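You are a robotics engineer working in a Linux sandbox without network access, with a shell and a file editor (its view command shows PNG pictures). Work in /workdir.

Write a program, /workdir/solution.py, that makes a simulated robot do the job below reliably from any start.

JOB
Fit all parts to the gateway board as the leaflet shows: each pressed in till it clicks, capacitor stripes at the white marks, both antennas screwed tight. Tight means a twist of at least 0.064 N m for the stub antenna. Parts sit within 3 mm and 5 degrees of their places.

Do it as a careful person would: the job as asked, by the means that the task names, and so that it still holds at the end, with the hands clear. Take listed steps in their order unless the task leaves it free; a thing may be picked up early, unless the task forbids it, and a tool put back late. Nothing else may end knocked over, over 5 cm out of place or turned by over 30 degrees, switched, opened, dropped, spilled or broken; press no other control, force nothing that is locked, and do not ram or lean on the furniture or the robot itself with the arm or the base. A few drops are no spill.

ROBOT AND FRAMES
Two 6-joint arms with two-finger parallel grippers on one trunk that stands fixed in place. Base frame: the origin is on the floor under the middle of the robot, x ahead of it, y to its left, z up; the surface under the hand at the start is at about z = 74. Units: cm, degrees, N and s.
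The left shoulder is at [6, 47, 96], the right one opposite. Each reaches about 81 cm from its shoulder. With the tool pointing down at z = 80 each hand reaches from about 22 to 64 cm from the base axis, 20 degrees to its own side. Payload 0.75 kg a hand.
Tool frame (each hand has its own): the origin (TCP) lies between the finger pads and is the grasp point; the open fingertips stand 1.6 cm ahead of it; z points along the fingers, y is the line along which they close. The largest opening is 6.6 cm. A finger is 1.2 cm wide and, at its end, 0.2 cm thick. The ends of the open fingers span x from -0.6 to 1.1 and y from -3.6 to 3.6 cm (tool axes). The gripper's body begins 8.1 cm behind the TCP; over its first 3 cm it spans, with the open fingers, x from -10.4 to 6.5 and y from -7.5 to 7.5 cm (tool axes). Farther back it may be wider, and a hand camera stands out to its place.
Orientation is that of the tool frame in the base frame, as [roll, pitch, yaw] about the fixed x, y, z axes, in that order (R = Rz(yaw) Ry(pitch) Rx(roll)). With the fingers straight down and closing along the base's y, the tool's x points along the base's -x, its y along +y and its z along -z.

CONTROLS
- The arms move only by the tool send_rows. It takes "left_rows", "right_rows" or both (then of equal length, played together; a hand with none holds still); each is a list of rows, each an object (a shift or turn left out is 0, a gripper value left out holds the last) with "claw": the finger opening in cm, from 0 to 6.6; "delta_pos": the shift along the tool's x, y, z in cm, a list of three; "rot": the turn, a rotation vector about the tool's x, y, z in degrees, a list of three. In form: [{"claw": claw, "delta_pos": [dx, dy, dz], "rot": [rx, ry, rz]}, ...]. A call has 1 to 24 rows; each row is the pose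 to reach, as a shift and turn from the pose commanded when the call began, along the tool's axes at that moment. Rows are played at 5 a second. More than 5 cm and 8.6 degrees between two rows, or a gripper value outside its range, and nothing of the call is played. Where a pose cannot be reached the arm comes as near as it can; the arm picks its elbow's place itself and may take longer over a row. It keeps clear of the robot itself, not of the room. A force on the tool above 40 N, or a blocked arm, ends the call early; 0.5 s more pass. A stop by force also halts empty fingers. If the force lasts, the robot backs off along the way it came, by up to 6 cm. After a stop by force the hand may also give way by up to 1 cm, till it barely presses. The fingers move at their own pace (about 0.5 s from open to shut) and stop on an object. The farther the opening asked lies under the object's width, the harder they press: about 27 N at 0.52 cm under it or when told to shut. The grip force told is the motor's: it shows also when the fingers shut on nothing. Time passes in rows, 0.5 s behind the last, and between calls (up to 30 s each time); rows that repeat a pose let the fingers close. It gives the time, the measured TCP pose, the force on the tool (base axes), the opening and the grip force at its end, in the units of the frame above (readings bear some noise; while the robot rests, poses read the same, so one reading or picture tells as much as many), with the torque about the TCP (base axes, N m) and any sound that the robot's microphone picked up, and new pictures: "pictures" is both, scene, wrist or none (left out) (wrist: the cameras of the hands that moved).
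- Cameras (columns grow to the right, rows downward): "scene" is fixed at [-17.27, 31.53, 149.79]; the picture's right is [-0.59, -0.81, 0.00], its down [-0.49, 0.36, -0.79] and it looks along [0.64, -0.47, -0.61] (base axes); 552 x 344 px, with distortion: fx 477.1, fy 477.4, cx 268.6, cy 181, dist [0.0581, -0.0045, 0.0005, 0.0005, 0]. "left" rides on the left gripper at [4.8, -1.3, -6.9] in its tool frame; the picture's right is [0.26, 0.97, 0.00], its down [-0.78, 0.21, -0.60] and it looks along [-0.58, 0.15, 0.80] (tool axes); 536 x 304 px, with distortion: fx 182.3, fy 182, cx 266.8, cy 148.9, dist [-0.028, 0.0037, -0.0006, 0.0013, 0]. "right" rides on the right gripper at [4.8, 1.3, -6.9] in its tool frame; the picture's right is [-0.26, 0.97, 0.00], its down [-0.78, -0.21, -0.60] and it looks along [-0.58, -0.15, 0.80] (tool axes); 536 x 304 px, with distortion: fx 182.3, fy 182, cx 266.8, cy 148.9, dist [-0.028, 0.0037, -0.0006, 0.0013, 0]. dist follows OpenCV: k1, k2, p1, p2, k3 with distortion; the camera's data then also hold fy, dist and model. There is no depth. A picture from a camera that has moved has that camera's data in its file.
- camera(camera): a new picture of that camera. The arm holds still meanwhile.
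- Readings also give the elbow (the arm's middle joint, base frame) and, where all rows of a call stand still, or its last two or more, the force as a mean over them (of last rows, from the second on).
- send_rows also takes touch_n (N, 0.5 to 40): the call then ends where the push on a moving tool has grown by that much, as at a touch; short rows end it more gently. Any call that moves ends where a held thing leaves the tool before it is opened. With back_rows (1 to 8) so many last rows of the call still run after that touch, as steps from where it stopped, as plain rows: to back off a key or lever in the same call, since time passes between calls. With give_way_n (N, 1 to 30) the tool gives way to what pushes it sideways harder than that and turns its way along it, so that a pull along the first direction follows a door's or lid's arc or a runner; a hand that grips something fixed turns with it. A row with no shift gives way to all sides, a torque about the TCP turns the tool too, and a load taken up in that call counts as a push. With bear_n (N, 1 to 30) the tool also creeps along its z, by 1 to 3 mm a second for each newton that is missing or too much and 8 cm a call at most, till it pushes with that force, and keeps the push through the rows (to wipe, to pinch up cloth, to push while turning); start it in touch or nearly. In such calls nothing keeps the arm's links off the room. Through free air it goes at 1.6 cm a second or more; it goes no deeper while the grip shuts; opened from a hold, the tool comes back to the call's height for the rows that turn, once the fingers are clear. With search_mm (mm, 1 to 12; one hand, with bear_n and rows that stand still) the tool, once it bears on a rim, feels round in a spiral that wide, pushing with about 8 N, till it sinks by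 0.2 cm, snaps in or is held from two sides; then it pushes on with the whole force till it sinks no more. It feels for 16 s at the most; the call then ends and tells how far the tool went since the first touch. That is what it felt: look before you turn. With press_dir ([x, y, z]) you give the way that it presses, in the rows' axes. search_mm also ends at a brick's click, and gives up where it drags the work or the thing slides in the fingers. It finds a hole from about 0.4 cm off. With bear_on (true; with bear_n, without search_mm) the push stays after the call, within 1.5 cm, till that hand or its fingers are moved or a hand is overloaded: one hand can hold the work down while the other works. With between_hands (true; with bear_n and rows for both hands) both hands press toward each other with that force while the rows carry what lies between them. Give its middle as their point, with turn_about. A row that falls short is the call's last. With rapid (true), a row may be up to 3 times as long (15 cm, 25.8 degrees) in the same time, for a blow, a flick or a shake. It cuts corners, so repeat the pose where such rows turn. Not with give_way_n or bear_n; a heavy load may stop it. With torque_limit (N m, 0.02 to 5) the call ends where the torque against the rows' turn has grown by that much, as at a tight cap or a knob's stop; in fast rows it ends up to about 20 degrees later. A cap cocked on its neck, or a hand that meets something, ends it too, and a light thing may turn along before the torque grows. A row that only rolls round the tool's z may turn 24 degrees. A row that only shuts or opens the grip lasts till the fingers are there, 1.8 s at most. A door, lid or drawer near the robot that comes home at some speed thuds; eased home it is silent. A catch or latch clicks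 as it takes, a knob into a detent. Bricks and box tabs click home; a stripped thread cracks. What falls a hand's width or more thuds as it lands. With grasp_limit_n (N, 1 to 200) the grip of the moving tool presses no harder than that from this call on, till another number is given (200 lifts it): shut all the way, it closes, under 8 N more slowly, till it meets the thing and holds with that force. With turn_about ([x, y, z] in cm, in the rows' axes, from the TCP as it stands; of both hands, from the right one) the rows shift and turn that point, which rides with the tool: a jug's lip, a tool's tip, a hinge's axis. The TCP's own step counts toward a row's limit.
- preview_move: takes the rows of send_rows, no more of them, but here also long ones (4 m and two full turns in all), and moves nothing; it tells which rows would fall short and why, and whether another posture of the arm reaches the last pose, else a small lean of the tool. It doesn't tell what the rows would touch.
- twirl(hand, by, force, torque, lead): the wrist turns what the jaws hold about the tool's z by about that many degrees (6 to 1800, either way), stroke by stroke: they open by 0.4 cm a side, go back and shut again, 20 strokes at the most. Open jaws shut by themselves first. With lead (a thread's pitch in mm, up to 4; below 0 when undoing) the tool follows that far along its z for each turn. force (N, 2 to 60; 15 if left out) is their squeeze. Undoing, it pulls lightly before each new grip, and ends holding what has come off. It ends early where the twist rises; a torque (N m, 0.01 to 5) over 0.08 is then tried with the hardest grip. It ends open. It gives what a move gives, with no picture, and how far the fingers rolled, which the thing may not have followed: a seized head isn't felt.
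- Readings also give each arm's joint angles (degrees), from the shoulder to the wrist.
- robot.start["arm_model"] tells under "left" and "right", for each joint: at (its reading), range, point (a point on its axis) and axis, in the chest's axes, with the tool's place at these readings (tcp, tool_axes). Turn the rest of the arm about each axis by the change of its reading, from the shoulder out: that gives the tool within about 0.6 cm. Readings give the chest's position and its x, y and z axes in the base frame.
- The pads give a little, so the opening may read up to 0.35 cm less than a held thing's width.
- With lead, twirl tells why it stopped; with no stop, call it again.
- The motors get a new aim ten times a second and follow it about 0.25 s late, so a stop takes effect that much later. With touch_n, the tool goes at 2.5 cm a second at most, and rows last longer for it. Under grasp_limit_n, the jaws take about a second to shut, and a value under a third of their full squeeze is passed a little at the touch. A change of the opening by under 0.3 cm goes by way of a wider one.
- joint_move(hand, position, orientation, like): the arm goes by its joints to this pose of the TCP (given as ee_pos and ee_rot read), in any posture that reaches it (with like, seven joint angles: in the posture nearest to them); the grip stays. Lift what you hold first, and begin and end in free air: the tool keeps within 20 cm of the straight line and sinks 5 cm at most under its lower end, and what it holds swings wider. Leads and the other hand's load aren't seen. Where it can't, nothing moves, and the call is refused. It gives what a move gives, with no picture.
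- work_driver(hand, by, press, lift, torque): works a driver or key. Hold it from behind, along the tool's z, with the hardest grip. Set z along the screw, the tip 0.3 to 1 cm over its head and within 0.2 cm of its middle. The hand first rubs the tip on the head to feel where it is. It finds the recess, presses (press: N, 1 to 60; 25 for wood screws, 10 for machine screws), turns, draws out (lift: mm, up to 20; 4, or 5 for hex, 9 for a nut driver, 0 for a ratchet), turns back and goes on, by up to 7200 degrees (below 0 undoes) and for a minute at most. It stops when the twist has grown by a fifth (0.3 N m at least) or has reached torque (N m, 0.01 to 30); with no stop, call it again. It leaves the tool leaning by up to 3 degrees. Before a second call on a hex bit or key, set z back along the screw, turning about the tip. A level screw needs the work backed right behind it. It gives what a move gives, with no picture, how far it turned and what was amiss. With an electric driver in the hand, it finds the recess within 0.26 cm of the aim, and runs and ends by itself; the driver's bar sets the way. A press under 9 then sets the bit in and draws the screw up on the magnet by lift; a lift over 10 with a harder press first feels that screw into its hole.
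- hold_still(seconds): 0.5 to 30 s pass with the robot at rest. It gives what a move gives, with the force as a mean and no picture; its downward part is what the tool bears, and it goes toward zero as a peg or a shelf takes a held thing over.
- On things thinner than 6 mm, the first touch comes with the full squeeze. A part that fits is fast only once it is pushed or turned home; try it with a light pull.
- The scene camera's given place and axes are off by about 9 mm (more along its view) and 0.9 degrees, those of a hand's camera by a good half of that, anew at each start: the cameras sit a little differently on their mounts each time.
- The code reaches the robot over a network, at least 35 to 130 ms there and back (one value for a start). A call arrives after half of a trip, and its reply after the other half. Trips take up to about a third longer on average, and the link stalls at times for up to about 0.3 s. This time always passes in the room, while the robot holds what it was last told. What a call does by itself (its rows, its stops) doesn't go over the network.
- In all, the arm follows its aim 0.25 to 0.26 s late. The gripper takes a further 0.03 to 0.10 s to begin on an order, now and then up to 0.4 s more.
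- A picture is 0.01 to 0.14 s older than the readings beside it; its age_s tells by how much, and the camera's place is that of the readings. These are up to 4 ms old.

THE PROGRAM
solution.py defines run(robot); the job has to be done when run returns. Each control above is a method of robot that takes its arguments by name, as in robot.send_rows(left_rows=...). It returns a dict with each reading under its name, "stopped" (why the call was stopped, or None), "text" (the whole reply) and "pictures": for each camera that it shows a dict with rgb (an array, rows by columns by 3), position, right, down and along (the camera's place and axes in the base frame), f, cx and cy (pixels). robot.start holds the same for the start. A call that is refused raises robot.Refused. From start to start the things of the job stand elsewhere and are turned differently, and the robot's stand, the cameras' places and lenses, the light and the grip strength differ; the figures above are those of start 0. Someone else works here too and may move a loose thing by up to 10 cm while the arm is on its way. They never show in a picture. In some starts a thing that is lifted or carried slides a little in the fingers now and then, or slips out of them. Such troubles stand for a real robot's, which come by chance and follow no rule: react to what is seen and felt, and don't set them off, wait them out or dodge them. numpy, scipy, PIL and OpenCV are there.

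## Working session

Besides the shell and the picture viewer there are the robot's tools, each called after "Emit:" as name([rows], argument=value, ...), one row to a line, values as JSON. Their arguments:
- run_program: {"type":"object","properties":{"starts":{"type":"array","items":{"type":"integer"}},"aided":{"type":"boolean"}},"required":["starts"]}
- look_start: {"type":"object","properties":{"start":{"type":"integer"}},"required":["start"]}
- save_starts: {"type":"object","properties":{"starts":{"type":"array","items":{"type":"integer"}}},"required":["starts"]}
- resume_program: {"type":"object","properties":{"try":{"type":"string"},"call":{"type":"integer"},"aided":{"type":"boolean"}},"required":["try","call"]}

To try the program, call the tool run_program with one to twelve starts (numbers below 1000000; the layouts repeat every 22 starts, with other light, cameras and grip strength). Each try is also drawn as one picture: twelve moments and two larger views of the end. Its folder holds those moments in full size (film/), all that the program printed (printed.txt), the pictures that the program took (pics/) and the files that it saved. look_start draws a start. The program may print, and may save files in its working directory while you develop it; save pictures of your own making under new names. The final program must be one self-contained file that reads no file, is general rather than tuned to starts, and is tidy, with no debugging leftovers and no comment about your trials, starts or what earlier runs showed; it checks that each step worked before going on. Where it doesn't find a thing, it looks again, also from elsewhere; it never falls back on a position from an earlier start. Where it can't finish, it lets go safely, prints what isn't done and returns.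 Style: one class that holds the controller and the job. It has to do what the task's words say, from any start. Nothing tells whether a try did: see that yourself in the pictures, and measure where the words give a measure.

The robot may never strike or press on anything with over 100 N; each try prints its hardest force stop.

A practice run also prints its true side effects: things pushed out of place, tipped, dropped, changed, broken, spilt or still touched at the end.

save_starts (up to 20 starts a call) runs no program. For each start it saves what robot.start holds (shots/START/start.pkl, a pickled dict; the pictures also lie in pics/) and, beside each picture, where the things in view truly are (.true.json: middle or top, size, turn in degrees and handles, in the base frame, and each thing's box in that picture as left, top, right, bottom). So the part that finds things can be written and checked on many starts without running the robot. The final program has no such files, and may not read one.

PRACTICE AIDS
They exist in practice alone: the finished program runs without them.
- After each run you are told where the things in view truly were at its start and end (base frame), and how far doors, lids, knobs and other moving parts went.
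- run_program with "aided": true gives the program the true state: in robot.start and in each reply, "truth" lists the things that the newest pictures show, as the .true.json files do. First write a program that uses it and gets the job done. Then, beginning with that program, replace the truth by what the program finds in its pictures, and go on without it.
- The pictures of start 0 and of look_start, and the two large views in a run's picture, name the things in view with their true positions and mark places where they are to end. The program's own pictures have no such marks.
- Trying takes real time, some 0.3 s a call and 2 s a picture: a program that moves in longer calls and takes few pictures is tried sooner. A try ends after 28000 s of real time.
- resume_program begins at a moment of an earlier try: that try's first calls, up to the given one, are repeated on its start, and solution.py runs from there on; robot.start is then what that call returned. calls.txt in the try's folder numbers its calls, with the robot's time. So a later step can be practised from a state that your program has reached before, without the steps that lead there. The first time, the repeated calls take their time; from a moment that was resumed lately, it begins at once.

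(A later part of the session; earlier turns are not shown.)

```bash
cd /workdir && cat src/m_motion.py; cat dev/sm2.sh; cat dev/ed.py
```

```text
# ---------------------------------------------------------------- the controller and the job

class GatewayAssembler:
    """Drives both arms, keeps a calibrated picture of the bench and fits the parts one by one."""

    def __init__(self, robot):
        self.robot = robot
        self.rng = np.random.default_rng(0)
        self.arms = {hand: Record(command=None, in_step=False, claw=OPEN, offsets=np.zeros(6), base=np.eye(4),
                                  mount=MOUNT[hand], mount_fits=[], board_fits=[], lag_data=[], lag=LAG_PRIOR.copy(),
                                  trim=np.zeros(6), masks={}, held=None, mat_colours=[], grip_middles=[0])
                     for hand in HANDS}
        self.station = self.leaflet = None
        self.board_offset, self.board_in_doubt, self.shoves = np.eye(4), False, 0
        self.parts, self.sounds, self.vacated, self.setbacks = [], [], [], []
        self.calibration = np.zeros(36)
        self.take(robot.start)
        for arm in self.arms.values():
            arm.command = arm.reading

    @property
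    def board(self):
        """The board's pose: the station's, unless the board has come out of its carrier."""
        return self.station @ self.board_offset

    # ------------------------------------------------------------ readings and motion

    def take(self, reply):
        """Notes the readings of a reply."""
        self.reply = reply
        lines = " ".join(line for line in reply.get("text", "").splitlines() if line.startswith("heard"))
        self.heard = re.findall("snap|pop", lines)
        self.sounds += self.heard
        for hand, arm in self.arms.items():
            axes = Rotation.from_euler("xyz", reply[hand + "_ee_rot"], degrees=True).as_matrix()
            arm.reading = pose(reply[hand + "_ee_pos"], axes)
            coarse = np.delete(reply[hand + "_joint angles"], 2) * JOINT_SIGN[hand] - JOINT_ZERO
            exact = joints_near(hand, arm.reading, coarse)
            arm.q = exact if np.abs(exact - coarse).max() < 1.5 else coarse
            arm.width = reply[hand + "_grip_width"]
            arm.force = np.array(reply.get(hand + "_mean force") or reply[hand + "_wrist_force"], float)
        return reply

    def moved(self, hand, reply, command):
        """Notes the outcome of a move; one that was stopped or that lost the held part is trouble."""
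        arm = self.arms[hand]
        self.take(reply)
        arm.command = command
        if reply["stopped"] or "out of reach" in reply["text"]:
            self.lose_step(hand)
        if arm.held and arm.width < max(arm.held.gripped - 0.45, arm.held.gripped / 2):
            self.place_of(arm.held)
            self.forget(arm.held)
            arm.held = None
            raise Trouble("the %s hand lost its part" % hand)
        if "pop" in self.heard and not (arm.held and "snap" in self.sounds):
            self.note_pop(hand)
        if reply["stopped"]:
            raise Trouble("the %s arm was stopped: %s" % (hand, reply["stopped"]))

    def lose_step(self, hand):
        """Notes that the robot's command is no longer known exactly, and guesses it from the readings."""
        arm = self.arms[hand]
        arm.trim = np.zeros(6)
        arm.command, arm.in_step = forward(hand, self.aim_for(hand, arm.q, 0)), False

    def tool_at(self, hand, q):
        arm = self.arms[hand]
        return arm.base @ forward(hand, q + arm.offsets)

    def tool(self, hand):
        """Where the tool truly is."""
        return self.tool_at(hand, self.arms[hand].q)

    def joints_for(self, hand, tool, like):
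        """The joint readings at which the tool truly has this pose."""
        arm = self.arms[hand]
        return joints_near(hand, inverse(arm.base) @ tool, like + arm.offsets) - arm.offsets

    def aim_for(self, hand, q, travel):
        """The joint command that comes to rest at q after this travel, against weight and friction."""
        arm = self.arms[hand]
        return q + arm.trim - (arm.lag * lag_terms(q, np.clip(np.ones(6) * travel / 0.15, -1, 1))).sum(1)

    def learn_lag(self, hand, aim, travel):
        """Refits the model of how far each joint trails its command."""
        arm = self.arms[hand]
        arm.lag_data = arm.lag_data[-80:] + [(lag_terms(arm.q, np.sign(travel)), arm.q - aim, np.abs(travel) > 1)]
        terms, lags, moved = (np.array(column) for column in zip(*arm.lag_data))
        for j in range(6):
            use = moved[:, j] & (np.abs(lags[:, j] - terms[:, j] @ LAG_PRIOR[j]) < 1.5)
            a, b = terms[use, j], lags[use, j]
            arm.lag[j] = np.linalg.solve(a.T @ a + 2 * np.eye(4), a.T @ b + 2 * LAG_PRIOR[j])

    def send(self, hand, commands, claw=None, look=False):
        """Plays commanded poses as rows, with more between where the steps are long; with look, gives the view at the end."""
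        arm = self.arms[hand]
        if claw is not None:
            arm.claw = float(np.clip(claw, 0, OPEN))
        poses = [arm.command]
        for command in commands:
            start, step = poses[-1], difference(command, poses[-1])
            count = int(max(np.linalg.norm(step[:3]) / 4.8, np.linalg.norm(step[3:]) / 8.4)) + 1
            poses += [nudged(start, step * i / count) for i in range(1, count)] + [command]
        batches = np.array_split(poses[1:], (len(poses) + 22) // 24)
        for batch in batches:
            rows = [{"claw": arm.claw, "delta_pos": step[:3, 3].tolist(), "rot": turn_vector(step[:3, :3]).tolist()}
                    for step in inverse(arm.command) @ batch]
            pictures = "wrist" if look and batch is batches[-1] else "none"
            self.moved(hand, self.robot.send_rows(**{hand + "_rows": rows}, pictures=pictures), batch[-1])
        return self.view_of(hand) if look else None

    def follow(self, hand, path, free=True, force=None, **options):
        """Moves through joint readings and eases into the last; what it misses that by in free air trims later commands."""
        arm = self.arms[hand]
        last = path[-1] - [arm.q, *path][-2]
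        size = np.abs(last * JOINT_LEVERS).max()
        path = [*path[:-1], *(path[-1] - last * left / size for left in (1.4, 0.3) if size > 1.6 * left), path[-1]]
        length = np.linalg.norm(np.diff([arm.q, *path], axis=0) * JOINT_LEVERS, axis=1).sum()
        arm.trim = arm.trim * np.exp(-length / 4)
        aims, travel = [], np.zeros(6)
        for before, q in zip([arm.q, *path], path):
            travel = np.where(travel * (q - before) > 0, travel, 0) + q - before
            aims.append(self.aim_for(hand, q, travel) + (self.wind_up(hand, q, *force) if force else 0))
        view = self.send(hand, forward(hand, np.array(aims)), **options)
        if np.abs((path[-1] - arm.q) * JOINT_LEVERS).max() > 2.5:
            self.lose_step(hand)
            raise Trouble("the %s arm did not get where it was sent" % hand)
        if free and arm.in_step and length > 2:
            self.learn_lag(hand, aims[-1], travel)
        if free:
            arm.trim = np.clip(arm.trim + (0.4 if length > 2 else 0.7) * (path[-1] - arm.q), -0.6, 0.6)
        return view

    def straight_path(self, hand, q, goal, stride):
        """Joint readings along a straight line from q to a true pose, or None if the arm cannot follow it."""
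        start = self.tool_at(hand, q)
        step = difference(goal, start)
        count = int(np.ceil(max(np.linalg.norm(step[:3]) / stride, np.linalg.norm(step[3:]) / 5.5, 0.01)))
        path = [q]
        for i in range(1, count + 1):
            path.append(self.joints_for(hand, nudged(start, step * i / count), path[-1]))
        path = np.array(path)
        if np.isnan(path).any() or np.abs(np.diff(path, axis=0)).max() > 20 or joint_room(path[1:]).min() < -5:
            return None
        return path[1:]

    def slopes(self, hand, q, inner):
        """How a frame that rides on the tool shifts and turns for a degree of each joint."""
        return difference(self.tool_at(hand, q + 0.01 * np.eye(6)) @ inner, self.tool_at(hand, q) @ inner).T * 100

    def small_change(self, hand, goal, inner, level=False):
        """The joint changes that take a frame on the tool to a goal; the wrist stands in for large joints that would barely move."""
        arm = self.arms[hand]
        change = self.joints_for(hand, goal @ inverse(inner), arm.q) - arm.q
        if np.isnan(change).any():
            raise Trouble("the %s hand cannot reach its goal" % hand)
        still = np.abs(change) < np.array([0.25, 0.1, 0.3, 0, 0, 0]) * (1 + 4 * level)
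        slopes = self.slopes(hand, arm.q, inner) * np.array([1, 1, 0.05 if level else 0.4, 0.02, 0.02, 0.02])[:, None]
        change[~still] += np.linalg.lstsq(slopes[:, ~still], slopes[:, still] @ change[still], rcond=None)[0]
        return np.where(still, 0, change)

    def creep(self, hand, goal, inner, level=False, **options):
        """A short, exact move of a frame that rides on the tool."""
        change = self.small_change(hand, goal, inner, level)
        count = int(np.linalg.norm((goal - self.tool(hand) @ inner)[:3, 3]) / 0.8) + 1
        return self.follow(hand, self.arms[hand].q + np.outer(np.arange(1, count + 1) / count, change), **options)

    def line_up(self, hand, goal, inner, tolerance, way=EZ, **options):
        """Brings a frame that rides on the tool onto the line that runs this way through its goal, at the height that it has."""
        for attempt in range(4):
            error = (goal - self.tool(hand) @ inner)[:3, 3]
            drop = way * error[2] / way[2]
            if np.linalg.norm(error - drop) < tolerance * (1 + attempt / 3):
                break
            self.creep(hand, shifted(goal, -drop), inner, level=np.linalg.norm(error - drop) < 0.35, **options)

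    def dip(self, hand, inner, height, **options):
        """Takes a frame on the tool up or down to a height by the shoulder alone, whose arc is known exactly."""
        q, rise = self.arms[hand].q, height - (self.tool(hand) @ inner)[2, 3]
        return self.follow(hand, [q + np.eye(6)[1] * rise / self.slopes(hand, q, inner)[2, 1]], **options)

    def hop(self, hand, inner, height):
        """Lifts a frame on the tool off what it touches, to at least this height."""
        for more in (0.1, 0.2, 0.35, 0.5):
            if (self.tool(hand) @ inner)[2, 3] < height:
                self.dip(hand, inner, height + more, free=False)

    def touch_down(self, hand, goal, inner, beyond):
        """Lowers a frame on the tool through its goal and that much farther."""
        self.line_up(hand, goal, inner, 0.035, self.slopes(hand, self.arms[hand].q, inner)[:3, 1])
        self.dip(hand, inner, goal[2, 3] - beyond, free=False)

    def wind_up(self, hand, q, inner, force):
        """By how much each joint's command must lead for a frame on the tool to push with this force."""
        return np.degrees(np.degrees(force @ self.slopes(hand, q, inner)[:3]) / 100 / JOINT_STIFFNESS)

    def bear(self, hand, inner, force, shifts=((0, 0, 0),)):
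        """Presses with a frame that rides on the tool, while the wrist shifts it sideways from where it is."""
        arm = self.arms[hand]
        slopes, push = self.slopes(hand, arm.q, inner), self.wind_up(hand, arm.q, inner, force)
        sideways = np.linalg.pinv(slopes[:, 3:] * np.array([1, 1, 0.05, 0.02, 0.02, 0.05])[:, None])[:, :3]
        path = arm.q + np.c_[np.zeros((len(shifts), 3)), np.array(shifts) @ sideways.T]
        steps = np.diff(path, axis=0, prepend=[arm.q])
        aims = np.array([self.aim_for(hand, q, np.r_[push[:3], step[3:]]) for q, step in zip(path, steps)]) + push
        self.send(hand, forward(hand, np.r_[[(joints_near(hand, arm.command, arm.q) + aims[0]) / 2], aims]))

    def swing(self, hand, q):
        """Goes by the joints to these joint readings."""
        arm = self.arms[hand]
        travel, arm.trim = q - arm.q, np.zeros(6)
        aim = self.aim_for(hand, q, travel)
        command = forward(hand, aim)
        angles = Rotation.from_matrix(command[:3, :3]).as_euler("xyz", degrees=True)
        like = np.insert((aim + JOINT_ZERO) * JOINT_SIGN[hand], 2, 0.0)
        self.moved(hand, self.robot.joint_move(hand=hand, position=command[:3, 3].tolist(), orientation=angles.tolist(),
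                                               like=like.tolist()), command)
        arm.in_step = True
        self.learn_lag(hand, aim, travel)

    def obstacles(self, without=None):
        """Everything that the hands must keep clear of."""
        things = [placed(body, np.eye(4)) for body in [PLINTH, *COLUMNS]] + [placed(LEAFLET, self.leaflet)]
        things += [placed(body, self.station) for body in CARRIER + TRAYS + POCKETS + WALLS]
        things += [placed(body, self.board) for body in [BOARD, *FIXTURES]]
        return things + [placed(body, part.place) for part in self.parts if part is not without and part.state != "held"
                         for body in part.kind.bulk]

    def hand_points(self, hand, width=None):
        """Points on a hand and on what it holds, and the room that each should keep."""
        arm = self.arms[hand]
        points, margins = hand_skin(arm.mount, arm.width if width is None else width)
        load = apply(arm.held.in_hand, skin(arm.held.kind.hull, 0.8)) if arm.held else np.zeros((0, 3))
        return np.r_[points, load], np.r_[margins, np.zeros(len(load))]

    def posture(self, hand, tools):
        """The joint readings best suited for true tool poses, and the room that they leave the joints."""
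        arm = self.arms[hand]
        both = postures(hand, inverse(arm.base) @ tools) - arm.offsets
        room = joint_room(both)
        merit = np.where(room < 0, -999, np.minimum(room, 15) - 0.1 * np.abs(np.nan_to_num(both[..., 3])))
        best = merit.argmax(-1)[..., None]
        return np.take_along_axis(both, best[..., None], -2)[..., 0, :], np.take_along_axis(room, best, -1)[..., 0]

    def rise(self, hand, q, height, stride=3.0):
        """Joint readings on the way up from q until the tool is at this height: straight, or by the shoulder."""
        tool = self.tool_at(hand, q)
        climb = height - tool[2, 3]
        if climb < 0.05:
            return np.array([q])
        path = self.straight_path(hand, q, shifted(tool, climb * way_in(tool) / way_in(tool)[2]), stride)
        if path is None:
            lever = np.linalg.norm((tool[:3, 3] - SHOULDER[hand])[:2])
            path = q - np.outer(np.linspace(0, np.degrees(climb / lever), int(climb / 3) + 2)[1:], np.eye(6)[1])
        return np.r_[[q], path]

    def find_way(self, hand, q):
        """Joint readings up from the present ones, across, and down to q, as low and direct as the obstacles allow."""
        arm = self.arms[hand]
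        points, obstacles = self.hand_points(hand), self.obstacles()
        best = (0.3, None)
        for tuck, height in itertools.product((0, 0.5, 1), (0, 8, 11, 14, 17, 20, 24, 28, 34)):
            up, down = (self.rise(hand, end, TABLE_HEIGHT + height) for end in (arm.q, q))
            corners = [up[-1], *(end[-1] + tuck * TUCKING * (PARKED - end[-1]) for end in (up, down) if tuck), down[-1]]
            across = np.concatenate([np.linspace(a, b, int(np.abs(b - a).max() / 3) + 2) for a, b in zip(corners, corners[1:])])
            tools = self.tool_at(hand, across)
            wanted = np.minimum(1 + np.minimum(*(np.abs(across - across[i]).max(1) for i in (0, -1))) / 8, 2.5)
            if clearance(tools[::4], *points, obstacles, 1.0).min() > best[0]:
                room = (clearance(tools, *points, obstacles, 2.5) / wanted).min()
                best = max(best, (room, (up[1:], corners, down[-2::-1])), key=lambda way: way[0])
                if room >= 1:
                    break
        if best[1] is None:
            raise Trouble("no free way for the %s hand" % hand)
        return best[1]

    def travel(self, hand, q, onward=(), **options):
        """Goes to joint readings, and then on along a path.

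        A move by the joints settles a command that is not known exactly. The wrist passes its straight pose by itself."""
        path, corners, down = (list(piece) for piece in self.find_way(hand, q))
        if not self.arms[hand].in_step:
            self.follow(hand, path or corners[:1])
            path = []
            with contextlib.suppress(self.robot.Refused):
                self.swing(hand, corners[0])
        for a, b in zip(corners, corners[1:]):
            if a[4] * b[4] < 0:
                straight = a + (b - a) * a[4] / (a[4] - b[4])
                before, *through = straight + np.outer(np.sign(a[4]) * np.array([6, -2.2, -8]), np.eye(6)[4])
                self.follow(hand, path + joint_steps(hand, a, before) + through, free=False)
                path, a = [], through[-1]
            path += joint_steps(hand, a, b)
        return self.follow(hand, path + down + list(onward), **options)

    def park(self, hand):
        """Takes an arm out of the other one's way."""
        if np.abs(self.arms[hand].q - PARKED).max() > 3:
            self.travel(hand, PARKED)

    def use(self, hand):
        self.park(HANDS[hand == "left"])

    def rest(self, hand, claw=None, **options):
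        """Leaves the arm at ease where it is; the fingers may get another opening."""
        return self.send(hand, [forward(hand, self.aim_for(hand, self.arms[hand].q, 0))], claw, **options)

#!/bin/bash
# one-line-per-run digest: order of events
for r in "$@"; do echo "== $r"; python3 - /workdir/runs/$r/log.txt <<'PY'
import sys,re
n=0; out=[]; spots=0
for l in open(sys.argv[1]):
    m=re.match(r'  #(\d+) t(\S+) (\S+)',l)
    if m:
        n=int(m[1]); t=m[2]; spots+=m[3].startswith('dip/touch_down')
        if 'pop' in l: out.append(f'POP@{n}')
        if 'thud' in l: out.append(f'thud@{n}')
        if 'crack' in l: out.append(f'CRACK@{n}')
    elif l.startswith('TROUBLE'): out.append(f'\n  !{n} {l[8:70].strip()};')
    elif l.startswith('PRESS_HOME'): out.append(f"{''.join(w[:3] for w in l.split(' off')[0].split()[1:3] if w not in('True','False'))}@{n}{'' if spots<2 else 'x%d'%spots}{'' if 'True' in l else '(NO CLICK)'}"); spots=0
    elif l.startswith('PRESS_TOP'): out.append(l.strip()[:50]); spots=0
    elif l.startswith('PLAN_SNATCH'): out.append('snatch' if 'NONE' not in l else 'nosnatch')
    elif l.startswith('DRAW_BACK True'): out.append('CAUGHT')
    elif l.startswith('SHOVE_BOARD'): out.append(f'SHOVE@{n}')
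    elif l.startswith('SEARCH'): out.append(f'search@{n}')
    elif l.startswith('PLAN_STROKES'): out.append('screw'+l.split("'")[3][0])
    elif l.startswith(('Traceback','real')) or 'Error' in l: out.append(l.strip()[:90])
print(' '.join(out),'END',n,t)
PY
done
def sub(p,a,b,n=1):
    p='/workdir/'+(p if '/' in p else 'src/'+p+'.py'); s=open(p).read(); assert a in s,(p,a[:80]); open(p,'w').write(s.replace(a,b) if n==0 else s.replace(a,b,n))
def method(p,name,new):
    import re
    p='/workdir/src/'+p+'.py'; s=open(p).read(); m=re.search(r'^( *)def '+name+r'\(',s,re.M); ind=m.group(1)
    e=re.search(r'\n\n+(?= {0,%d}\S)'%len(ind),s[m.start():]); end=m.start()+e.start() if e else len(s.rstrip('\n'))
    open(p,'w').write(s[:m.start()]+new.strip('\n')+s[end:] if new.strip() else s[:m.start()]+s[end:].lstrip('\n'))
```

```bash
cd /workdir && grep -n "greyness\|capacitor_aligned\|CLEAR_STRIPE\|\.stripe" src/*; sed -n '/^def greyness/,/^def [a-bd-z]/p' src/d_fit.py; cat dev/t127.py; cat dev/t128.py; grep -n -i -A14 "def capacitor" src/b_parts.py; ls -la dev/caps.pkl runs/028_start27 | head -40
```

```text
src/d_fit.py:23:CLEAR_STRIPE = 0.35
src/d_fit.py:280:def greyness(place, patches, spots, normals):
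src/d_fit.py:297:def capacitor_aligned(place, patches):
src/d_fit.py:303:    bare = [greyness(end, patches, 0.4 * radii + 3.57 * EZ, EZ).mean(1) @ (1, -0.3) for end in ends]
src/d_fit.py:305:    grey, seen = (greyness(place, patches, 0.78 * outward[:, None] + 0.28 * radii + 3.57 * EZ, EZ) + [[0.03], [0.1]]
src/d_fit.py:306:                  + 0.7 * greyness(place, patches, 1.07 * outward[:, None] + np.outer(np.linspace(1, 3.2, 6), EZ), outward))
src/d_fit.py:427:        twins = [(kind, capacitor_aligned(spot, patches)[0]) for _, spot in twins[:2]]
src/q_handle.py:99:            turned, part.stripe = capacitor_aligned(place, patches)
src/q_handle.py:100:            place = turned if part.stripe > CLEAR_STRIPE else place
src/q_handle.py:193:        if kind.name == "capacitor" and part.stripe < CLEAR_STRIPE:
def greyness(place, patches, spots, normals):
    """For each row of spots on a capacitor, how far all but one lack the sleeve's blue (0 to 1), and how well it is seen."""
    total, weight = 0, 1e-6
    for patch in patches:
        local = inverse(patch.camera) @ place
        pixels = project(patch.lens, apply(local, spots))
        free, rgb = sample(patch.free.astype(np.float32), pixels) > 0.99, sample(patch.rgb, pixels)
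        eye, fingers = patch.camera[:3, 3], fingers_at(patch.view.tool, patch.view.width)
        before_fingers = nearest_entry(fingers, eye, apply(place, spots) - eye) > 1
        free |= before_fingers & (sample(patch.view.finger_distance[patch.window], pixels) < 2)
        blue = np.sort(np.where(free, (rgb[..., 2] - rgb[..., 0]) / (rgb[..., 2] + 8), 0))[:, -2]
        facing = (unit(inverse(local)[:3, 3] - spots.mean(1)) * normals).sum(1)
        trust = np.clip(2.5 * (facing - 0.15), 0, 1) * (free.mean(1) > 0.6)
        total, weight = total + trust * np.clip((0.42 - blue) / 0.22, 0, 1), weight + trust
    return np.array([total, weight])


def capacitor_aligned(place, patches):
    """A capacitor's pose, turned so that its bare top and its stripe lie where it is not blue, and how clearly the stripe shows."""
    angles = np.arange(0, 360, 3)
    outward = about(EZ, angles) @ -EX
    radii = outward[:, None] * np.linspace(0, 1, 6)[:, None]
    ends = [place, place @ pose(4.17 * EZ, about(EX, 180))]
    bare = [greyness(end, patches, 0.4 * radii + 3.57 * EZ, EZ).mean(1) @ (1, -0.3) for end in ends]
    place = ends[int(bare[1] > bare[0] + 0.05)]
    grey, seen = (greyness(place, patches, 0.78 * outward[:, None] + 0.28 * radii + 3.57 * EZ, EZ) + [[0.03], [0.1]]
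                  + 0.7 * greyness(place, patches, 1.07 * outward[:, None] + np.outer(np.linspace(1, 3.2, 6), EZ), outward))
    apart = np.abs(wrapped(angles[:, None] - angles))
    scores = np.where(apart < 24, 1 / 15, np.where(apart < 42, -0.5 / 12, 0)) @ (grey / seen)
    pins = np.zeros(len(angles))
    for patch in patches:
        local = inverse(patch.camera) @ place
        if unit(inverse(local)[:3, 3])[2] < 0.35:
            pixels = project(patch.lens, apply(local, 0.5 * outward[:, None] + np.outer([0.05, 0.15, 0.25, 0.35], EZ)))
            pins += sample(cv2.GaussianBlur(patch.evidence[..., MATERIALS.index("pin")], (0, 0), 0.8), pixels).mean(1)
    best = np.argmax(scores + 0.06 * (pins + np.roll(pins, len(angles) // 2)))
    return place @ pose(rotation=about(EZ, angles[best])), scores[best]


def wire_holes_seen(kind, place, patches):
from fake import *
import sys
K=STEPS[5][0]; D=pickle.load(open('caps.pkl','rb'))
def mk(d):
    v=Record(**d); v.rgb=cv2.imdecode(np.frombuffer(v.rgb,np.uint8),1).astype(np.float32); return full(v)
def near_fit(v,in_hand,shift=0.15,swing=3):
    place=v.tool@in_hand; axes=np.kron(np.eye(2),v.tool[:3,:3]); patches=[patch_of(v,middle_of(K,place),3.6,doubts=["green"])]
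    prior=axes@np.diag(1/np.square([shift,0.07,shift,0.2,swing,0.2]))@axes.T
    return fit_edges(K,place,patches,prior),patches
if __name__=='__main__':
  for e in D:
    d=e['views'][2]; H=d['in_hand']; P=d['tool']@H; err0=wrapped(e['true']['yaw']+90-np.degrees(np.arctan2(P[1,0],P[0,0]))); row=[]
    for d in e['views']:
        v=mk(d); near,patches=near_fit(v,H)
        for pl in (near,v.tool@H):
            t,sc=capacitor_aligned(pl,patches); R=(inverse(pl)@t); row.append(f"{wrapped(err0-np.degrees(np.arctan2(R[1,0],R[0,0]))):4.0f}{'F' if R[2,2]<0 else ''}({sc:.1f})")
        row.append('d%.2f'%np.abs(apply(near,K.hull.vertices)-apply(v.tool@H,K.hull.vertices)).max()+' |')
    print(f"{e['run'][2]}.{e['run'][9:]}:{d['n']:4d} {err0:3.0f} |",' '.join(row))
from t127 import *
T=[]
for run,n in (('028_start27',643),('028_start26',497),('028_start22',572),('028_start34',465)):
    V=list(views(run,n,n+12)); v=full(V[0]); H=[p for p in V[1].parts if p.state=='held'][0].in_hand
    place,patches=near_fit(v,H)
    angles=np.arange(0,360,12); outward=about(EZ,angles)@-EX; radii=outward[:,None]*np.linspace(0,1,6)[:,None]
    ring=0.78*outward[:,None]+0.28*radii+3.57*EZ; side=1.07*outward[:,None]+np.outer(np.linspace(1,3.2,6),EZ)
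    a=greyness(place,patches,ring,EZ); b=greyness(place,patches,side,outward)
    f=lambda x:''.join(str(int(min(9,10*y))) for y in x)
    print(n,'ring',f(a[0]),f(a[1]),'\n    side',f(b[0]),f(b[1]))
    L=inverse(v.camera)@place; c=project(v.lens,middle_of(K,L)).astype(int); o=np.maximum(c-50,0); t=big(v.rgb[o[1]:o[1]+100,o[0]:o[0]+100],4)
    dots(t,project(v.lens,apply(L,ring[:,[0,5]].reshape(-1,3))),4,(255,0,0),1,o); dots(t,project(v.lens,apply(L,np.r_[ring[0],side[0]])),4,(255,255,0),2,o); dots(t,project(v.lens,apply(L,ring[3])),4,(0,255,0),2,o)
    T.append(t)
show(T,4)
144:def capacitor():
145-    body = solid(np.r_[rod(2.14, (0.65, 3.52)).vertices, rod(2.04, (0.6, 3.57)).vertices], "navy")
146-    arc = np.radians(np.linspace(-24, 24, 4))
147-    stripe = solid([(-r * np.cos(a), r * np.sin(a), z) for a in arc for r in (0.86, 1.09) for z in (0.62, 3.575)], "pale")
148-    pieces = [body, stripe, rod(1.6, (3.57, 3.58), "disc")] + [rod(0.17, (0, 0.6), "pin", (x, 0), 5) for x in (-0.5, 0.5)]
149-    return model("capacitor", ["C1", "C2"], "navy", pieces, [rod(2.18, (0.6, 3.6)), block(1.15, 0.15, (0, 0.6))], 1,
150-                 [*about(EZ, np.arange(0, 360, 30)) @ EX, -EZ], (0, 0, -0.55), True)
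151-
152-
153-def radio_card(colour, socket, key):
154-    pieces = [block(1.1, 3.37, (0.7, 3.49), "white"), block(0.95, 3.1, (3.49, 3.5), colour)]
155-    pieces += [block(0.16, y, (0, 0.7), "gold") for y in ((-1.4, key - 0.25), (key + 0.25, 1.4))]
156-    pieces += [block((-0.56, -0.55), 1.9, (1.35, 2.0), "print"), block((-0.56, -0.55), 2.3, (2.35, 2.8), "print")]
157-    return model(colour + " radio card", [socket], "white", pieces, [block(1.16, 3.4, (0.7, 3.5)), block(0.16, 2.8, (0, 0.7))], 1, [-EX, EX, EY, -EY, -EZ], (0, 0, 0.2))
158-
-rw-r--r-- 1 agent agent 24793525 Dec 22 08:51 dev/caps.pkl

runs/028_start27:
total 80276
drwxr-xr-x  3 agent agent     4096 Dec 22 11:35 .
drwxr-xr-x 90 agent agent     4096 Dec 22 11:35 ..
-rw-r--r--  1 agent agent  3217172 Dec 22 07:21 calls.pkl
-rw-r--r--  1 agent agent    33185 Jan  1  1970 calls.txt
-rw-r--r--  1 agent agent  1369008 Jan  1  1970 film.png
-rw-r--r--  1 agent agent   185377 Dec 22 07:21 log.txt
-rw-r--r--  1 agent agent       70 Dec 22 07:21 printed.txt
-rw-r--r--  1 agent agent   154212 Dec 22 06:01 solution.py
drwxr-xr-x  2 agent agent     4096 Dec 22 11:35 st
-rw-r--r--  1 agent agent 11106238 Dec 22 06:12 views00.pkl
-rw-r--r--  1 agent agent 11265389 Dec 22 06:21 views01.pkl
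-rw-r--r--  1 agent agent 10895250 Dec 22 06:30 views02.pkl
-rw-r--r--  1 agent agent 10889457 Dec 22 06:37 views03.pkl
-rw-r--r--  1 agent agent 10985653 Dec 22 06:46 views04.pkl
-rw-r--r--  1 agent agent 11080025 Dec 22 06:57 views05.pkl
-rw-r--r--  1 agent agent 10975631 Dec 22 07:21 views06.pkl
```

```bash
cd /workdir && cat src/p_plan.py | sed -n 1,151p; grep -n "def on_board" -A6 src/*.py
```

```text
    # ------------------------------------------------------------ planning

    def seat_of(self, kind, socket):
        return self.board @ pose(kind.seat + (*SOCKETS[socket][0], 0))

    def staging_places(self, part, rests):
        """Poses in which a part could be laid down on free mat, to be taken up anew."""
        spots = grid(np.arange(25, 46, 1.5), np.arange(-62, 46, 1.5), TABLE_HEIGHT + 0.3)
        room = np.min([(spots @ o.normals.T + o.heights).max(1) for o in self.obstacles(part)], 0)
        crowded = 6 * np.maximum(6 - room, 0) + 999 * (room < 3.2)
        chosen = {np.argmin(np.linalg.norm(spots[:, :2] - wish, axis=1) + crowded) for wish in ((30, 0), (35, -30), (36, 25))}
        spins = pose(rotation=about(EZ, np.arange(0, 360, 20)))
        return np.concatenate([pose(spots[i] - 0.3 * EZ) @ spins @ rest for rest in rests for i in chosen])

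    def reach_room(self, hand, tools):
        """The room that true tool poses leave the joints, in degrees; beyond reach it falls with the distance."""
        wrists = apply(inverse(self.arms[hand].base), tools[:, :3, 3] - HAND_LENGTH * tools[:, :3, 2])
        beyond = np.linalg.norm(wrists - SHOULDER[hand], axis=1) - UPPER_ARM - FOREARM
        return np.where(beyond > 0, -15 - 5 * beyond, self.posture(hand, tools)[1])

    def awkwardness(self, hand, tools):
        """How ill true tool poses suit an arm for fine work; infinite where it cannot do it."""
        q, room = self.posture(hand, tools)
        room = np.minimum(room, self.posture(hand, shifted(tools, 3 * EZ))[1])
        reach = np.linalg.norm((tools[:, :3, 3] - SHOULDER[hand])[:, :2], axis=1)
        cants = np.degrees(np.arcsin(np.abs(tools[:, 2, 1]).clip(0, 1)))
        cost = ((slant(tools[:, :3, 2]) / 32) ** 2 + (cants / 14) ** 2 + np.maximum(12 - room, 0) ** 2 / 20
                + np.maximum(reach - 50, 0) / 8 + np.maximum(25 - np.abs(q[:, 4]), 0) / 5
                + np.maximum(50 - q[:, 2], 0) ** 2 / 100)
        return np.where(room > 2, cost, np.inf)

    def grasp_costs(self, part, places, seated):
        """What it costs each hand to hold a part at each of these places with each of its grasps, before the fingertips' room."""
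        kind, grasps = part.kind, grasps_of(part.kind)
        usual = pose([grasp.places[grasp.cost.argmin()] for grasp in grasps], [grasp.axes for grasp in grasps])
        ups, first = places[:, 2, :3], np.arange(len(places)) == 0
        leans = np.degrees(np.arccos(np.clip(-ups @ usual[:, :3, 2].T, -1, 1)))
        cants = np.degrees(np.arcsin(np.abs(ups @ usual[:, :3, 1].T).clip(0, 1)))
        able = np.nonzero((leans < 58) & (cants < np.where(first, 50, 35)[:, None]))
        costs = np.full((2, *leans.shape), np.inf, np.float32)
        for i, hand in enumerate(HANDS):
            costs[i][able] = self.awkwardness(hand, places[able[0]] @ usual[able[1]]) * (1 + 0.5 * seated[able[0]])
        costs[:, 0] += (0 if part.flat else 1) * leans[0] / 20
        if len(kind.bulk) == 2 and kind.name != "heat sink":
            costs[:, ~first & ~seated & (ups[:, 2] > 0.9)] += TOPPLE_TOLL
        camera_rise = unit((usual @ MOUNT["right"])[:, :3, 3] - kind.height * EZ)[:, 2]
        costs[:, seated] += np.where(camera_rise < 0.55, np.inf, 0) if kind.name == "capacitor" else 3 * (camera_rise < 0.38)
        for p in np.nonzero(first | seated)[0]:
            axes = (places[p] @ usual)[:, :3, :3]
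            for setback in self.setbacks_at(kind, places[p]):
                if setback.hand:
                    costs[HANDS.index(setback.hand), p, angle_of(axes @ setback.axes.T) < 25] += 4
            # A part that is seated between the hand and a free socket would be in the way there.
            for gap in (places[seated] - places[p])[:, :3, 3] if seated[p] else ():
                costs[:, p] += 1.6 * np.maximum(axes[:, :, 2] @ gap, 0) * (np.linalg.norm(gap) < 4)
        return costs

    def plan(self, part, sockets):
        """The first carry on the best route of a part into one of these sockets, or with none to a free spot."""
        kind, grasps, obstacles = part.kind, grasps_of(part.kind), self.obstacles(part)
        seats = [(socket, self.seat_of(kind, socket) @ pose(rotation=spin)) for socket in sockets for spin in kind.symmetry[:4]]
        places = np.array([part.place] + [seat for _, seat in seats] + list(self.staging_places(part, kind.rests)))
        seated = (np.arange(len(places)) > 0) & (np.arange(len(places)) <= len(seats))
        costs, checked, best = self.grasp_costs(part, places, seated), {}, Record(cost=np.inf, carry=None)

        @functools.cache
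        def snugness(p, g):
            own = [placed(body, places[p]) for body in kind.bulk[1:]]
            return tip_costs(grasps[g], places[p], obstacles + own, 0.12 if seated[p] else 0.02)

        def check(h, g, a, b):
            grasp, hand = grasps[g], HANDS[h]
            rating = grasp.cost + snugness(a, g) + snugness(b, g)
            hold = pose(grasp.places[rating.argmin()], grasp.axes)
            openings = [self.free_opening(hand, places[p] @ hold, grasp.width, obstacles) if np.isfinite(rating.min())
                        else grasp.width if np.isfinite(snugness(p, g).min()) else None for p in (a, b)]
            for p, opening in zip((a, b), openings):
                if opening is None:
                    costs[h, p, g] = np.inf
            if None not in openings:
                cramped = 0.5 - self.room_on_board(hand, places[b] @ hold, grasp.width) if seated[b] else 0
                costs[h, b if a == 0 and not seated[b] else a, g] += rating.min() + 2 * (openings[0] < grasp.width + 1) + 10 * cramped
                checked[h, g, a, b] = Record(hand=hand, hold=hold, width=grasp.width, opening=openings[0], release=openings[1],
                                             goal=places[b], socket=seats[b - 1][0] if seated[b] else None, rough=False)

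        def total(route):
            return sum(costs[h, a, g] + costs[h, b, g] + REGRASP_TOLL for h, g, a, b in route)

        for margin in np.arange(0.01, 8, 0.01):
            route = cheapest_route(costs, seated if sockets else np.arange(len(places)) > 0, REGRASP_TOLL)
            if route is None or total(route) > best.cost - margin:
                break
            for carry in set(route) - set(checked):
                check(*carry)
            if set(route) <= set(checked) and total(route) < best.cost:
                best = Record(cost=total(route), carry=checked[route[0]])
        return best.carry

    def room_on_board(self, hand, tool, width):
        """How far a hand at this pose stays from the seated parts, up to half a cm."""
        neighbours = [placed(body, part.place) for part in self.seated() for body in part.kind.bulk]
        return clearance(tool[None], *hand_skin(self.arms[hand].mount, width), neighbours, 0.5)[0]

    def free_opening(self, hand, tool, width, obstacles):
        """The opening with which a hand comes down to this pose well between the part and its neighbours, or None."""
        tools = shifted(tool, np.outer([0, 1.5], way_in(tool)))

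        def free(extra):
            return clearance(tools, *hand_skin(self.arms[hand].mount, min(width + extra, OPEN)), obstacles, 0.5).min() > -0.01

        steps = len(list(itertools.takewhile(free, (0, 0.5, 0.9, 1.4, 1.9))))
        if steps > 1 and self.posture(hand, tools)[1].min() > 1:
            return min(width + (0.5, 0.7, 1.05, 1.4)[steps - 2], OPEN)
        return None

    def plan_snatch(self, part):
        """A rough grasp, askew if need be, for a part that lies where no proper one is possible."""
        kind, obstacles = part.kind, self.obstacles(part)
        points, margins = hand_skin(np.eye(4), 0)
        finger = np.arange(len(FINGER_SKIN))

        def holds(hand, start, steps):
            axes = turn(steps[:, :3]) @ start
            spans = kind.hull.vertices @ axes[:, :, 1].T
            tips = kind.bulk[0].vertices.mean(0) + (axes[:, :, ::2] @ steps[:, 3:, None])[..., 0]
            tips += axes[:, :, 1] * ((spans.min(0) + spans.max(0)) / 2 - (tips * axes[:, :, 1]).sum(1))[:, None]
            hold, opening = pose(tips, axes) @ pose(-FINGERTIP), np.ptp(spans, axis=0) + 0.8
            tools = part.place @ hold
            room = clearance(tools, *(rows[2 * len(finger):] for rows in hand_skin(self.arms[hand].mount, 0)), obstacles, 0.3)
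            for side in (1, -1):
                room = np.minimum(room, clearance(tools @ pose(np.outer(side * opening / 2, EY)), points[finger] * (1, side, 1),
                                                  margins[finger], obstacles, 0.3))
            flaws = (np.maximum(-room, 0) + np.maximum(opening - OPEN, 0) + np.maximum(4 - self.reach_room(hand, tools), 0) / 10)
            cost = askew_cost(kind, hold) + (np.abs(tools[:, 2, 1]) / 0.3) ** 2 + 3 * (0.3 - room) + 60 * flaws
            for setback in self.setbacks_at(kind, part.place):
                cost += 4 * (setback.hand == hand and angle_of(tools[:, :3, :3] @ setback.axes.T) < 20)
            return cost, hold, opening, flaws

        options = []
        for hand in HANDS:
            starts = part.place[:3, :3].T @ ATTITUDES
            starts = starts[self.posture(hand, pose(middle_of(kind, part.place), ATTITUDES) @ pose(-FINGERTIP))[1] > 0]
            if len(starts):
                for start in starts[np.argsort(holds(hand, starts, np.tile([0, 0, 0, 0, 0.2], (len(starts), 1)))[0])[:6]]:
                    step = best_of(lambda steps: -holds(hand, start, steps)[0], (8, 8, 8, 0.4, 0.4), 8, 80, self.rng)[0]
                    cost, hold, opening, flaws = (value[0] for value in holds(hand, start, step[None]))
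                    if flaws < 0.08 and cost < 30:
                        options.append(Record(cost=cost, hand=hand, hold=hold, opening=min(opening, OPEN), rough=True,
                                              width=np.ptp(kind.bulk[0].vertices, axis=0)[np.abs(hold[:3, 1]).argmax()]))
        return min(options, key=lambda option: option.cost, default=None)

src/o_find.py:10:    def on_board(self, point):
src/o_find.py-11-        return (np.abs(apply(inverse(self.station), point)[:2]) < (9.2, 14.7)).all()
src/o_find.py-12-
src/o_find.py-13-    def site_at(self, point, others):
src/o_find.py-14-        """What a part near this point can rest on."""
src/o_find.py-15-        def near(things, reach):
src/o_find.py-16-            return [thing for thing in things if (thing.normals @ point + thing.heights).max() < reach]
```

```bash
cd /workdir/dev && time python t127.py; sed -n 415,451p ../src/d_fit.py; cat fake.py | head -60
```

```text
7.11: 631  -1 |   -1(0.8)   -1(0.8) d0.02 |   -1(0.8)   -1(0.8) d0.07 |   -1(0.8)   -1(0.8) d0.06 |
7.11: 668   1 |    1(0.8)    1(0.8) d0.07 |   -2(0.6)    4(0.7) d0.03 |   -2(0.7)    4(0.7) d0.03 |
7.13:1101   2 |    2(0.9)    2(0.9) d0.02 |    2(0.9)    2(0.8) d0.03 |    2(0.9)    2(0.8) d0.02 |
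7.13:1144  12 |   15(0.8)    9(0.8) d0.05 |    3(0.8)    6(0.9) d0.14 |    3(0.8)    6(0.8) d0.12 |
7.14: 606   1 |   -2(0.9)   -2(0.9) d0.03 |    4(0.6)    4(0.6) d0.07 |    4(0.6)    4(0.6) d0.08 |
7.14: 704   2 |    2(0.8)    2(0.8) d0.02 |   -4(0.8)    2(0.8) d0.02 |   -4(0.8)    2(0.8) d0.02 |
7.14: 783   0 |    0(0.9)    3(0.8) d0.05 |    0(0.8)    0(0.8) d0.11 |    0(0.8)    0(0.8) d0.11 |
7.14: 877  -2 |   -2(0.8)   -2(0.8) d0.05 |   -2(0.8)   -2(0.8) d0.07 |   -2(0.8)   -2(0.8) d0.06 |
7.15: 571  -1 |   -1(0.8)   -1(0.8) d0.02 |   -4(0.8)   -1(0.8) d0.11 |   -4(0.8)   -1(0.8) d0.14 |
7.15: 667   1 |    1(0.8)    1(0.8) d0.02 |   -5(0.8)   -2(0.8) d0.12 |   -5(0.8)   -2(0.8) d0.10 |
7.17: 568   0 |    0(0.8)    0(0.8) d0.02 |    3(0.8)    0(0.8) d0.03 |    3(0.8)    0(0.8) d0.02 |
7.17: 602   3 |    3(0.8)    3(0.8) d0.01 |   -3(0.8)   -3(0.8) d0.04 |   -3(0.8)   -3(0.8) d0.05 |
7.18: 819   2 |   -1(0.9)    2(0.9) d0.02 |    2(0.8)    2(0.8) d0.01 |    2(0.8)    2(0.8) d0.02 |
8.22: 591  -1 |   -4(0.8)   -4(0.8) d0.10 |    2(0.8)    2(0.8) d0.07 |    2(0.8)    2(0.8) d0.07 |
8.22: 635   1 |    1(0.8)    1(0.8) d0.06 |   -2(0.8)   -2(0.8) d0.12 |   -2(0.8)   -2(0.8) d0.13 |
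8.23: 629   1 |    1(0.9)    1(0.9) d0.04 |  -32(0.5)  103(0.5) d0.04 |   19(0.5)  103(0.5) d0.05 |
8.23: 657  -5 |   -5(0.8)   -5(0.8) d0.03 |   -5(0.8)   -5(0.8) d0.03 |   -5(0.8)   -5(0.8) d0.06 |
8.24: 507   1 |    1(0.8)    1(0.9) d0.05 |  -44(0.5)  -44(0.5) d0.03 |    7(0.5)    7(0.5) d0.01 |
8.24: 544  -2 |   -2(0.9)   -2(0.9) d0.05 |  166(0.5)  163(0.5) d0.08 |  172(0.5)  166(0.5) d0.06 |
8.26: 582  -0 |   -0(0.8)   -0(0.8) d0.02 |  -63(0.5)   24(0.5) d0.14 |   66(0.5)   24(0.5) d0.14 |
8.26: 616  -1 |   -1(0.8)   -1(0.8) d0.00 |    5(0.8)   -1(0.8) d0.03 |    2(0.8)   -1(0.8) d0.02 |
8.27: 645  60 |   60(0.7)   60(0.6) d0.09 |   -6(0.6)   -0(0.6) d0.06 |   -6(0.6)   -3(0.6) d0.13 |
8.27: 739  12 |   12(0.8)   12(0.9) d0.13 |  -18(0.5)   96(0.6) d0.20 |   63(0.5)   96(0.6) d0.20 |
8.27: 896   4 |    4(0.8)    4(0.8) d0.03 |   -5(0.8)    4(0.8) d0.04 |    4(0.8)    4(0.8) d0.22 |
8.27: 947   0 |    0(0.8)    0(0.8) d0.15 |    6(0.8)    6(0.8) d0.09 |    3(0.8)    6(0.8) d0.13 |
8.28: 460   0 |    0(0.9)    0(0.9) d0.02 |   -3(0.9)   -3(0.9) d0.02 |   -3(0.9)   -3(0.9) d0.01 |
8.28: 487   2 |    2(0.8)   -1(0.8) d0.02 |   29(0.5)   17(0.5) d0.06 |  119(0.5)   11(0.5) d0.16 |
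8.29: 505  -2 |   -2(0.8)   -2(0.8) d0.13 |   -5(0.7)   -2(0.7) d0.15 |   -5(0.7)   -5(0.6) d0.14 |
8.29: 596  -2 |   -2(0.8)   -5(0.8) d0.01 |   -2(0.8)   -5(0.8) d0.01 |   -2(0.8)   -5(0.8) d0.01 |
8.30: 644  -2 |   -2(0.8)   -2(0.8) d0.02 |   -2(0.8)   -2(0.8) d0.08 |   -2(0.8)   -2(0.8) d0.07 |
8.30: 669  -4 |   -4(0.8)   -4(0.8) d0.08 |    5(0.7)    5(0.7) d0.14 |    5(0.7)    5(0.7) d0.15 |
8.31: 619  -1 |   -1(0.8)   -1(0.8) d0.05 |  -79(0.5)   47(0.5) d0.04 |   11(0.5)   41(0.5) d0.04 |
8.31: 665   1 |    1(0.8)    1(0.8) d0.04 |   -2(0.8)   -2(0.9) d0.10 |   -2(0.8)   -2(0.9) d0.08 |
8.34: 523   1 |    1(0.8)    1(0.8) d0.02 |   -5(0.8)   -5(0.8) d0.07 |   -5(0.8)   -5(0.8) d0.07 |
8.34: 600   0 |   -3(0.7)   -3(0.7) d0.10 |   -3(0.8)   -3(0.8) d0.17 |   -3(0.8)   -3(0.8) d0.17 |
8.41: 658   2 |    2(0.9)    2(0.8) d0.02 |  -94(0.5) -157(0.5) d0.03 |    8(0.5) -157(0.5) d0.03 |
8.41: 719   3 |    3(0.8)    3(0.8) d0.04 |    3(0.8)    3(0.8) d0.04 |    3(0.8)    3(0.8) d0.09 |
    """How well the pose of a part that rests flat is known beforehand."""
    prior = np.diag(1 / np.square([0.5, 0.5, 0.07, 0.5, 0.5, 10]))
    return free_to_roll(prior, place) if kind.name == "capacitor" else prior


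def polish(kind, place, patches, floor=None):
    """The best of a pose and its look-alikes once their edges are fitted; flat on the floor if one is given."""
    def refined(other, spot, reaches):
        return fit_edges(other, spot, patches, None if floor is None else resting_prior(other, spot), reaches)

    twins = twins_of(kind, refined(kind, place, (4, 3, 2)))
    if kind.name == "capacitor":
        twins = [(kind, capacitor_aligned(spot, patches)[0]) for _, spot in twins[:2]]
    if floor is not None:
        twins = [(other, laid(other, spot, floor)) for other, spot in twins]
    twins.sort(key=lambda twin: -rough_scores(twin[0], twin[1][None], patches, 0)[0])
    end_for_end = [twin for twin in twins[3:] if twin[1][:3, 2] @ twins[0][1][:3, 2] < -0.7]
    face_about = [twin for twin in twins[3:] if twin[0] is twins[0][0] and len(kind.symmetry) == 1
                  and twin[1][:3, 2] @ twins[0][1][:3, 2] > 0.7]
    fits = []
    for other, spot in twins[:3] + end_for_end[:1] + face_about[:1]:
        spot = refined(other, spot, (3, 2, 1.5))
        score, most = fine_score(other, spot, patches)
        score += 1.5 * wire_holes_seen(other, spot, patches)
        fits.append(Record(kind=other, place=spot, score=score, most=most, flat=floor is not None))
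    return max(fits, key=lambda fit: fit.score)


def recognise(kinds, blob, site, patches, rng):
    """The kind of part and the pose that best explain a blob; site tells what it may rest on."""
    starts = ([], [])
    for kind in kinds:
        for group, places in zip(starts, search_part(kind, blob, site, patches, rng)):
            group += [(rough_scores(kind, place[None], patches, 0)[0], kind, place) for place in places]
    fits = [polish(kind, place, patches, floor) for group, floor, count in zip(starts, (site.floor, None), (2, 1))
            for _, kind, place in sorted(group, key=lambda start: -start[0])[:count + (len(kinds) > 1)]]
    return max(fits, key=lambda fit: fit.score - fit.most * (0.15 + 0.04 * (not fit.flat) + sunk(fit.kind, fit.place, site.ground)))
from lib import *
class Up(pickle.Unpickler):
    def persistent_load(s,n): return [k for k in MODELS if k.name==n][0]
def state(run,n):
    s=GatewayAssembler.__new__(GatewayAssembler); vars(s).update(Up(open(f'/workdir/runs/{run}/st/{n}.pkl','rb')).load())
    for a in s.arms.values(): a.in_step=True
    for a in s.arms.values():
        a.trim=np.zeros(6); a.grip_middles=getattr(a,'grip_middles',[0,0]); a.lag=LAG_PRIOR.copy()
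    if not hasattr(s,'board_offset'): s.board_offset=np.eye(4); s.board_in_doubt=False; s.shoves=0
    if not hasattr(s,'setbacks'): s.setbacks=[]
    return s
def views(run,lo=0,hi=1e9):
    import io
    for f in sorted(glob.glob(f'/workdir/runs/{run}/views*.pkl')):
        for d in pickle.load(open(f,'rb')):
            if d and lo<=d['n']<=hi:
                v=Record(**d); v.rgb=cv2.imdecode(np.frombuffer(v.rgb,np.uint8),1).astype(np.float32); v.parts=Up(io.BytesIO(v.parts)).load(); yield v
def full(v):
    v.finger_distance=finger_distance(v.lens,v.rgb.shape,v.mount,round(v.width,1)); v.scenery=scenery_of(v,v.station,v.leaflet); return v
real	0m7.835s
user	0m7.598s
sys	0m0.196s
```

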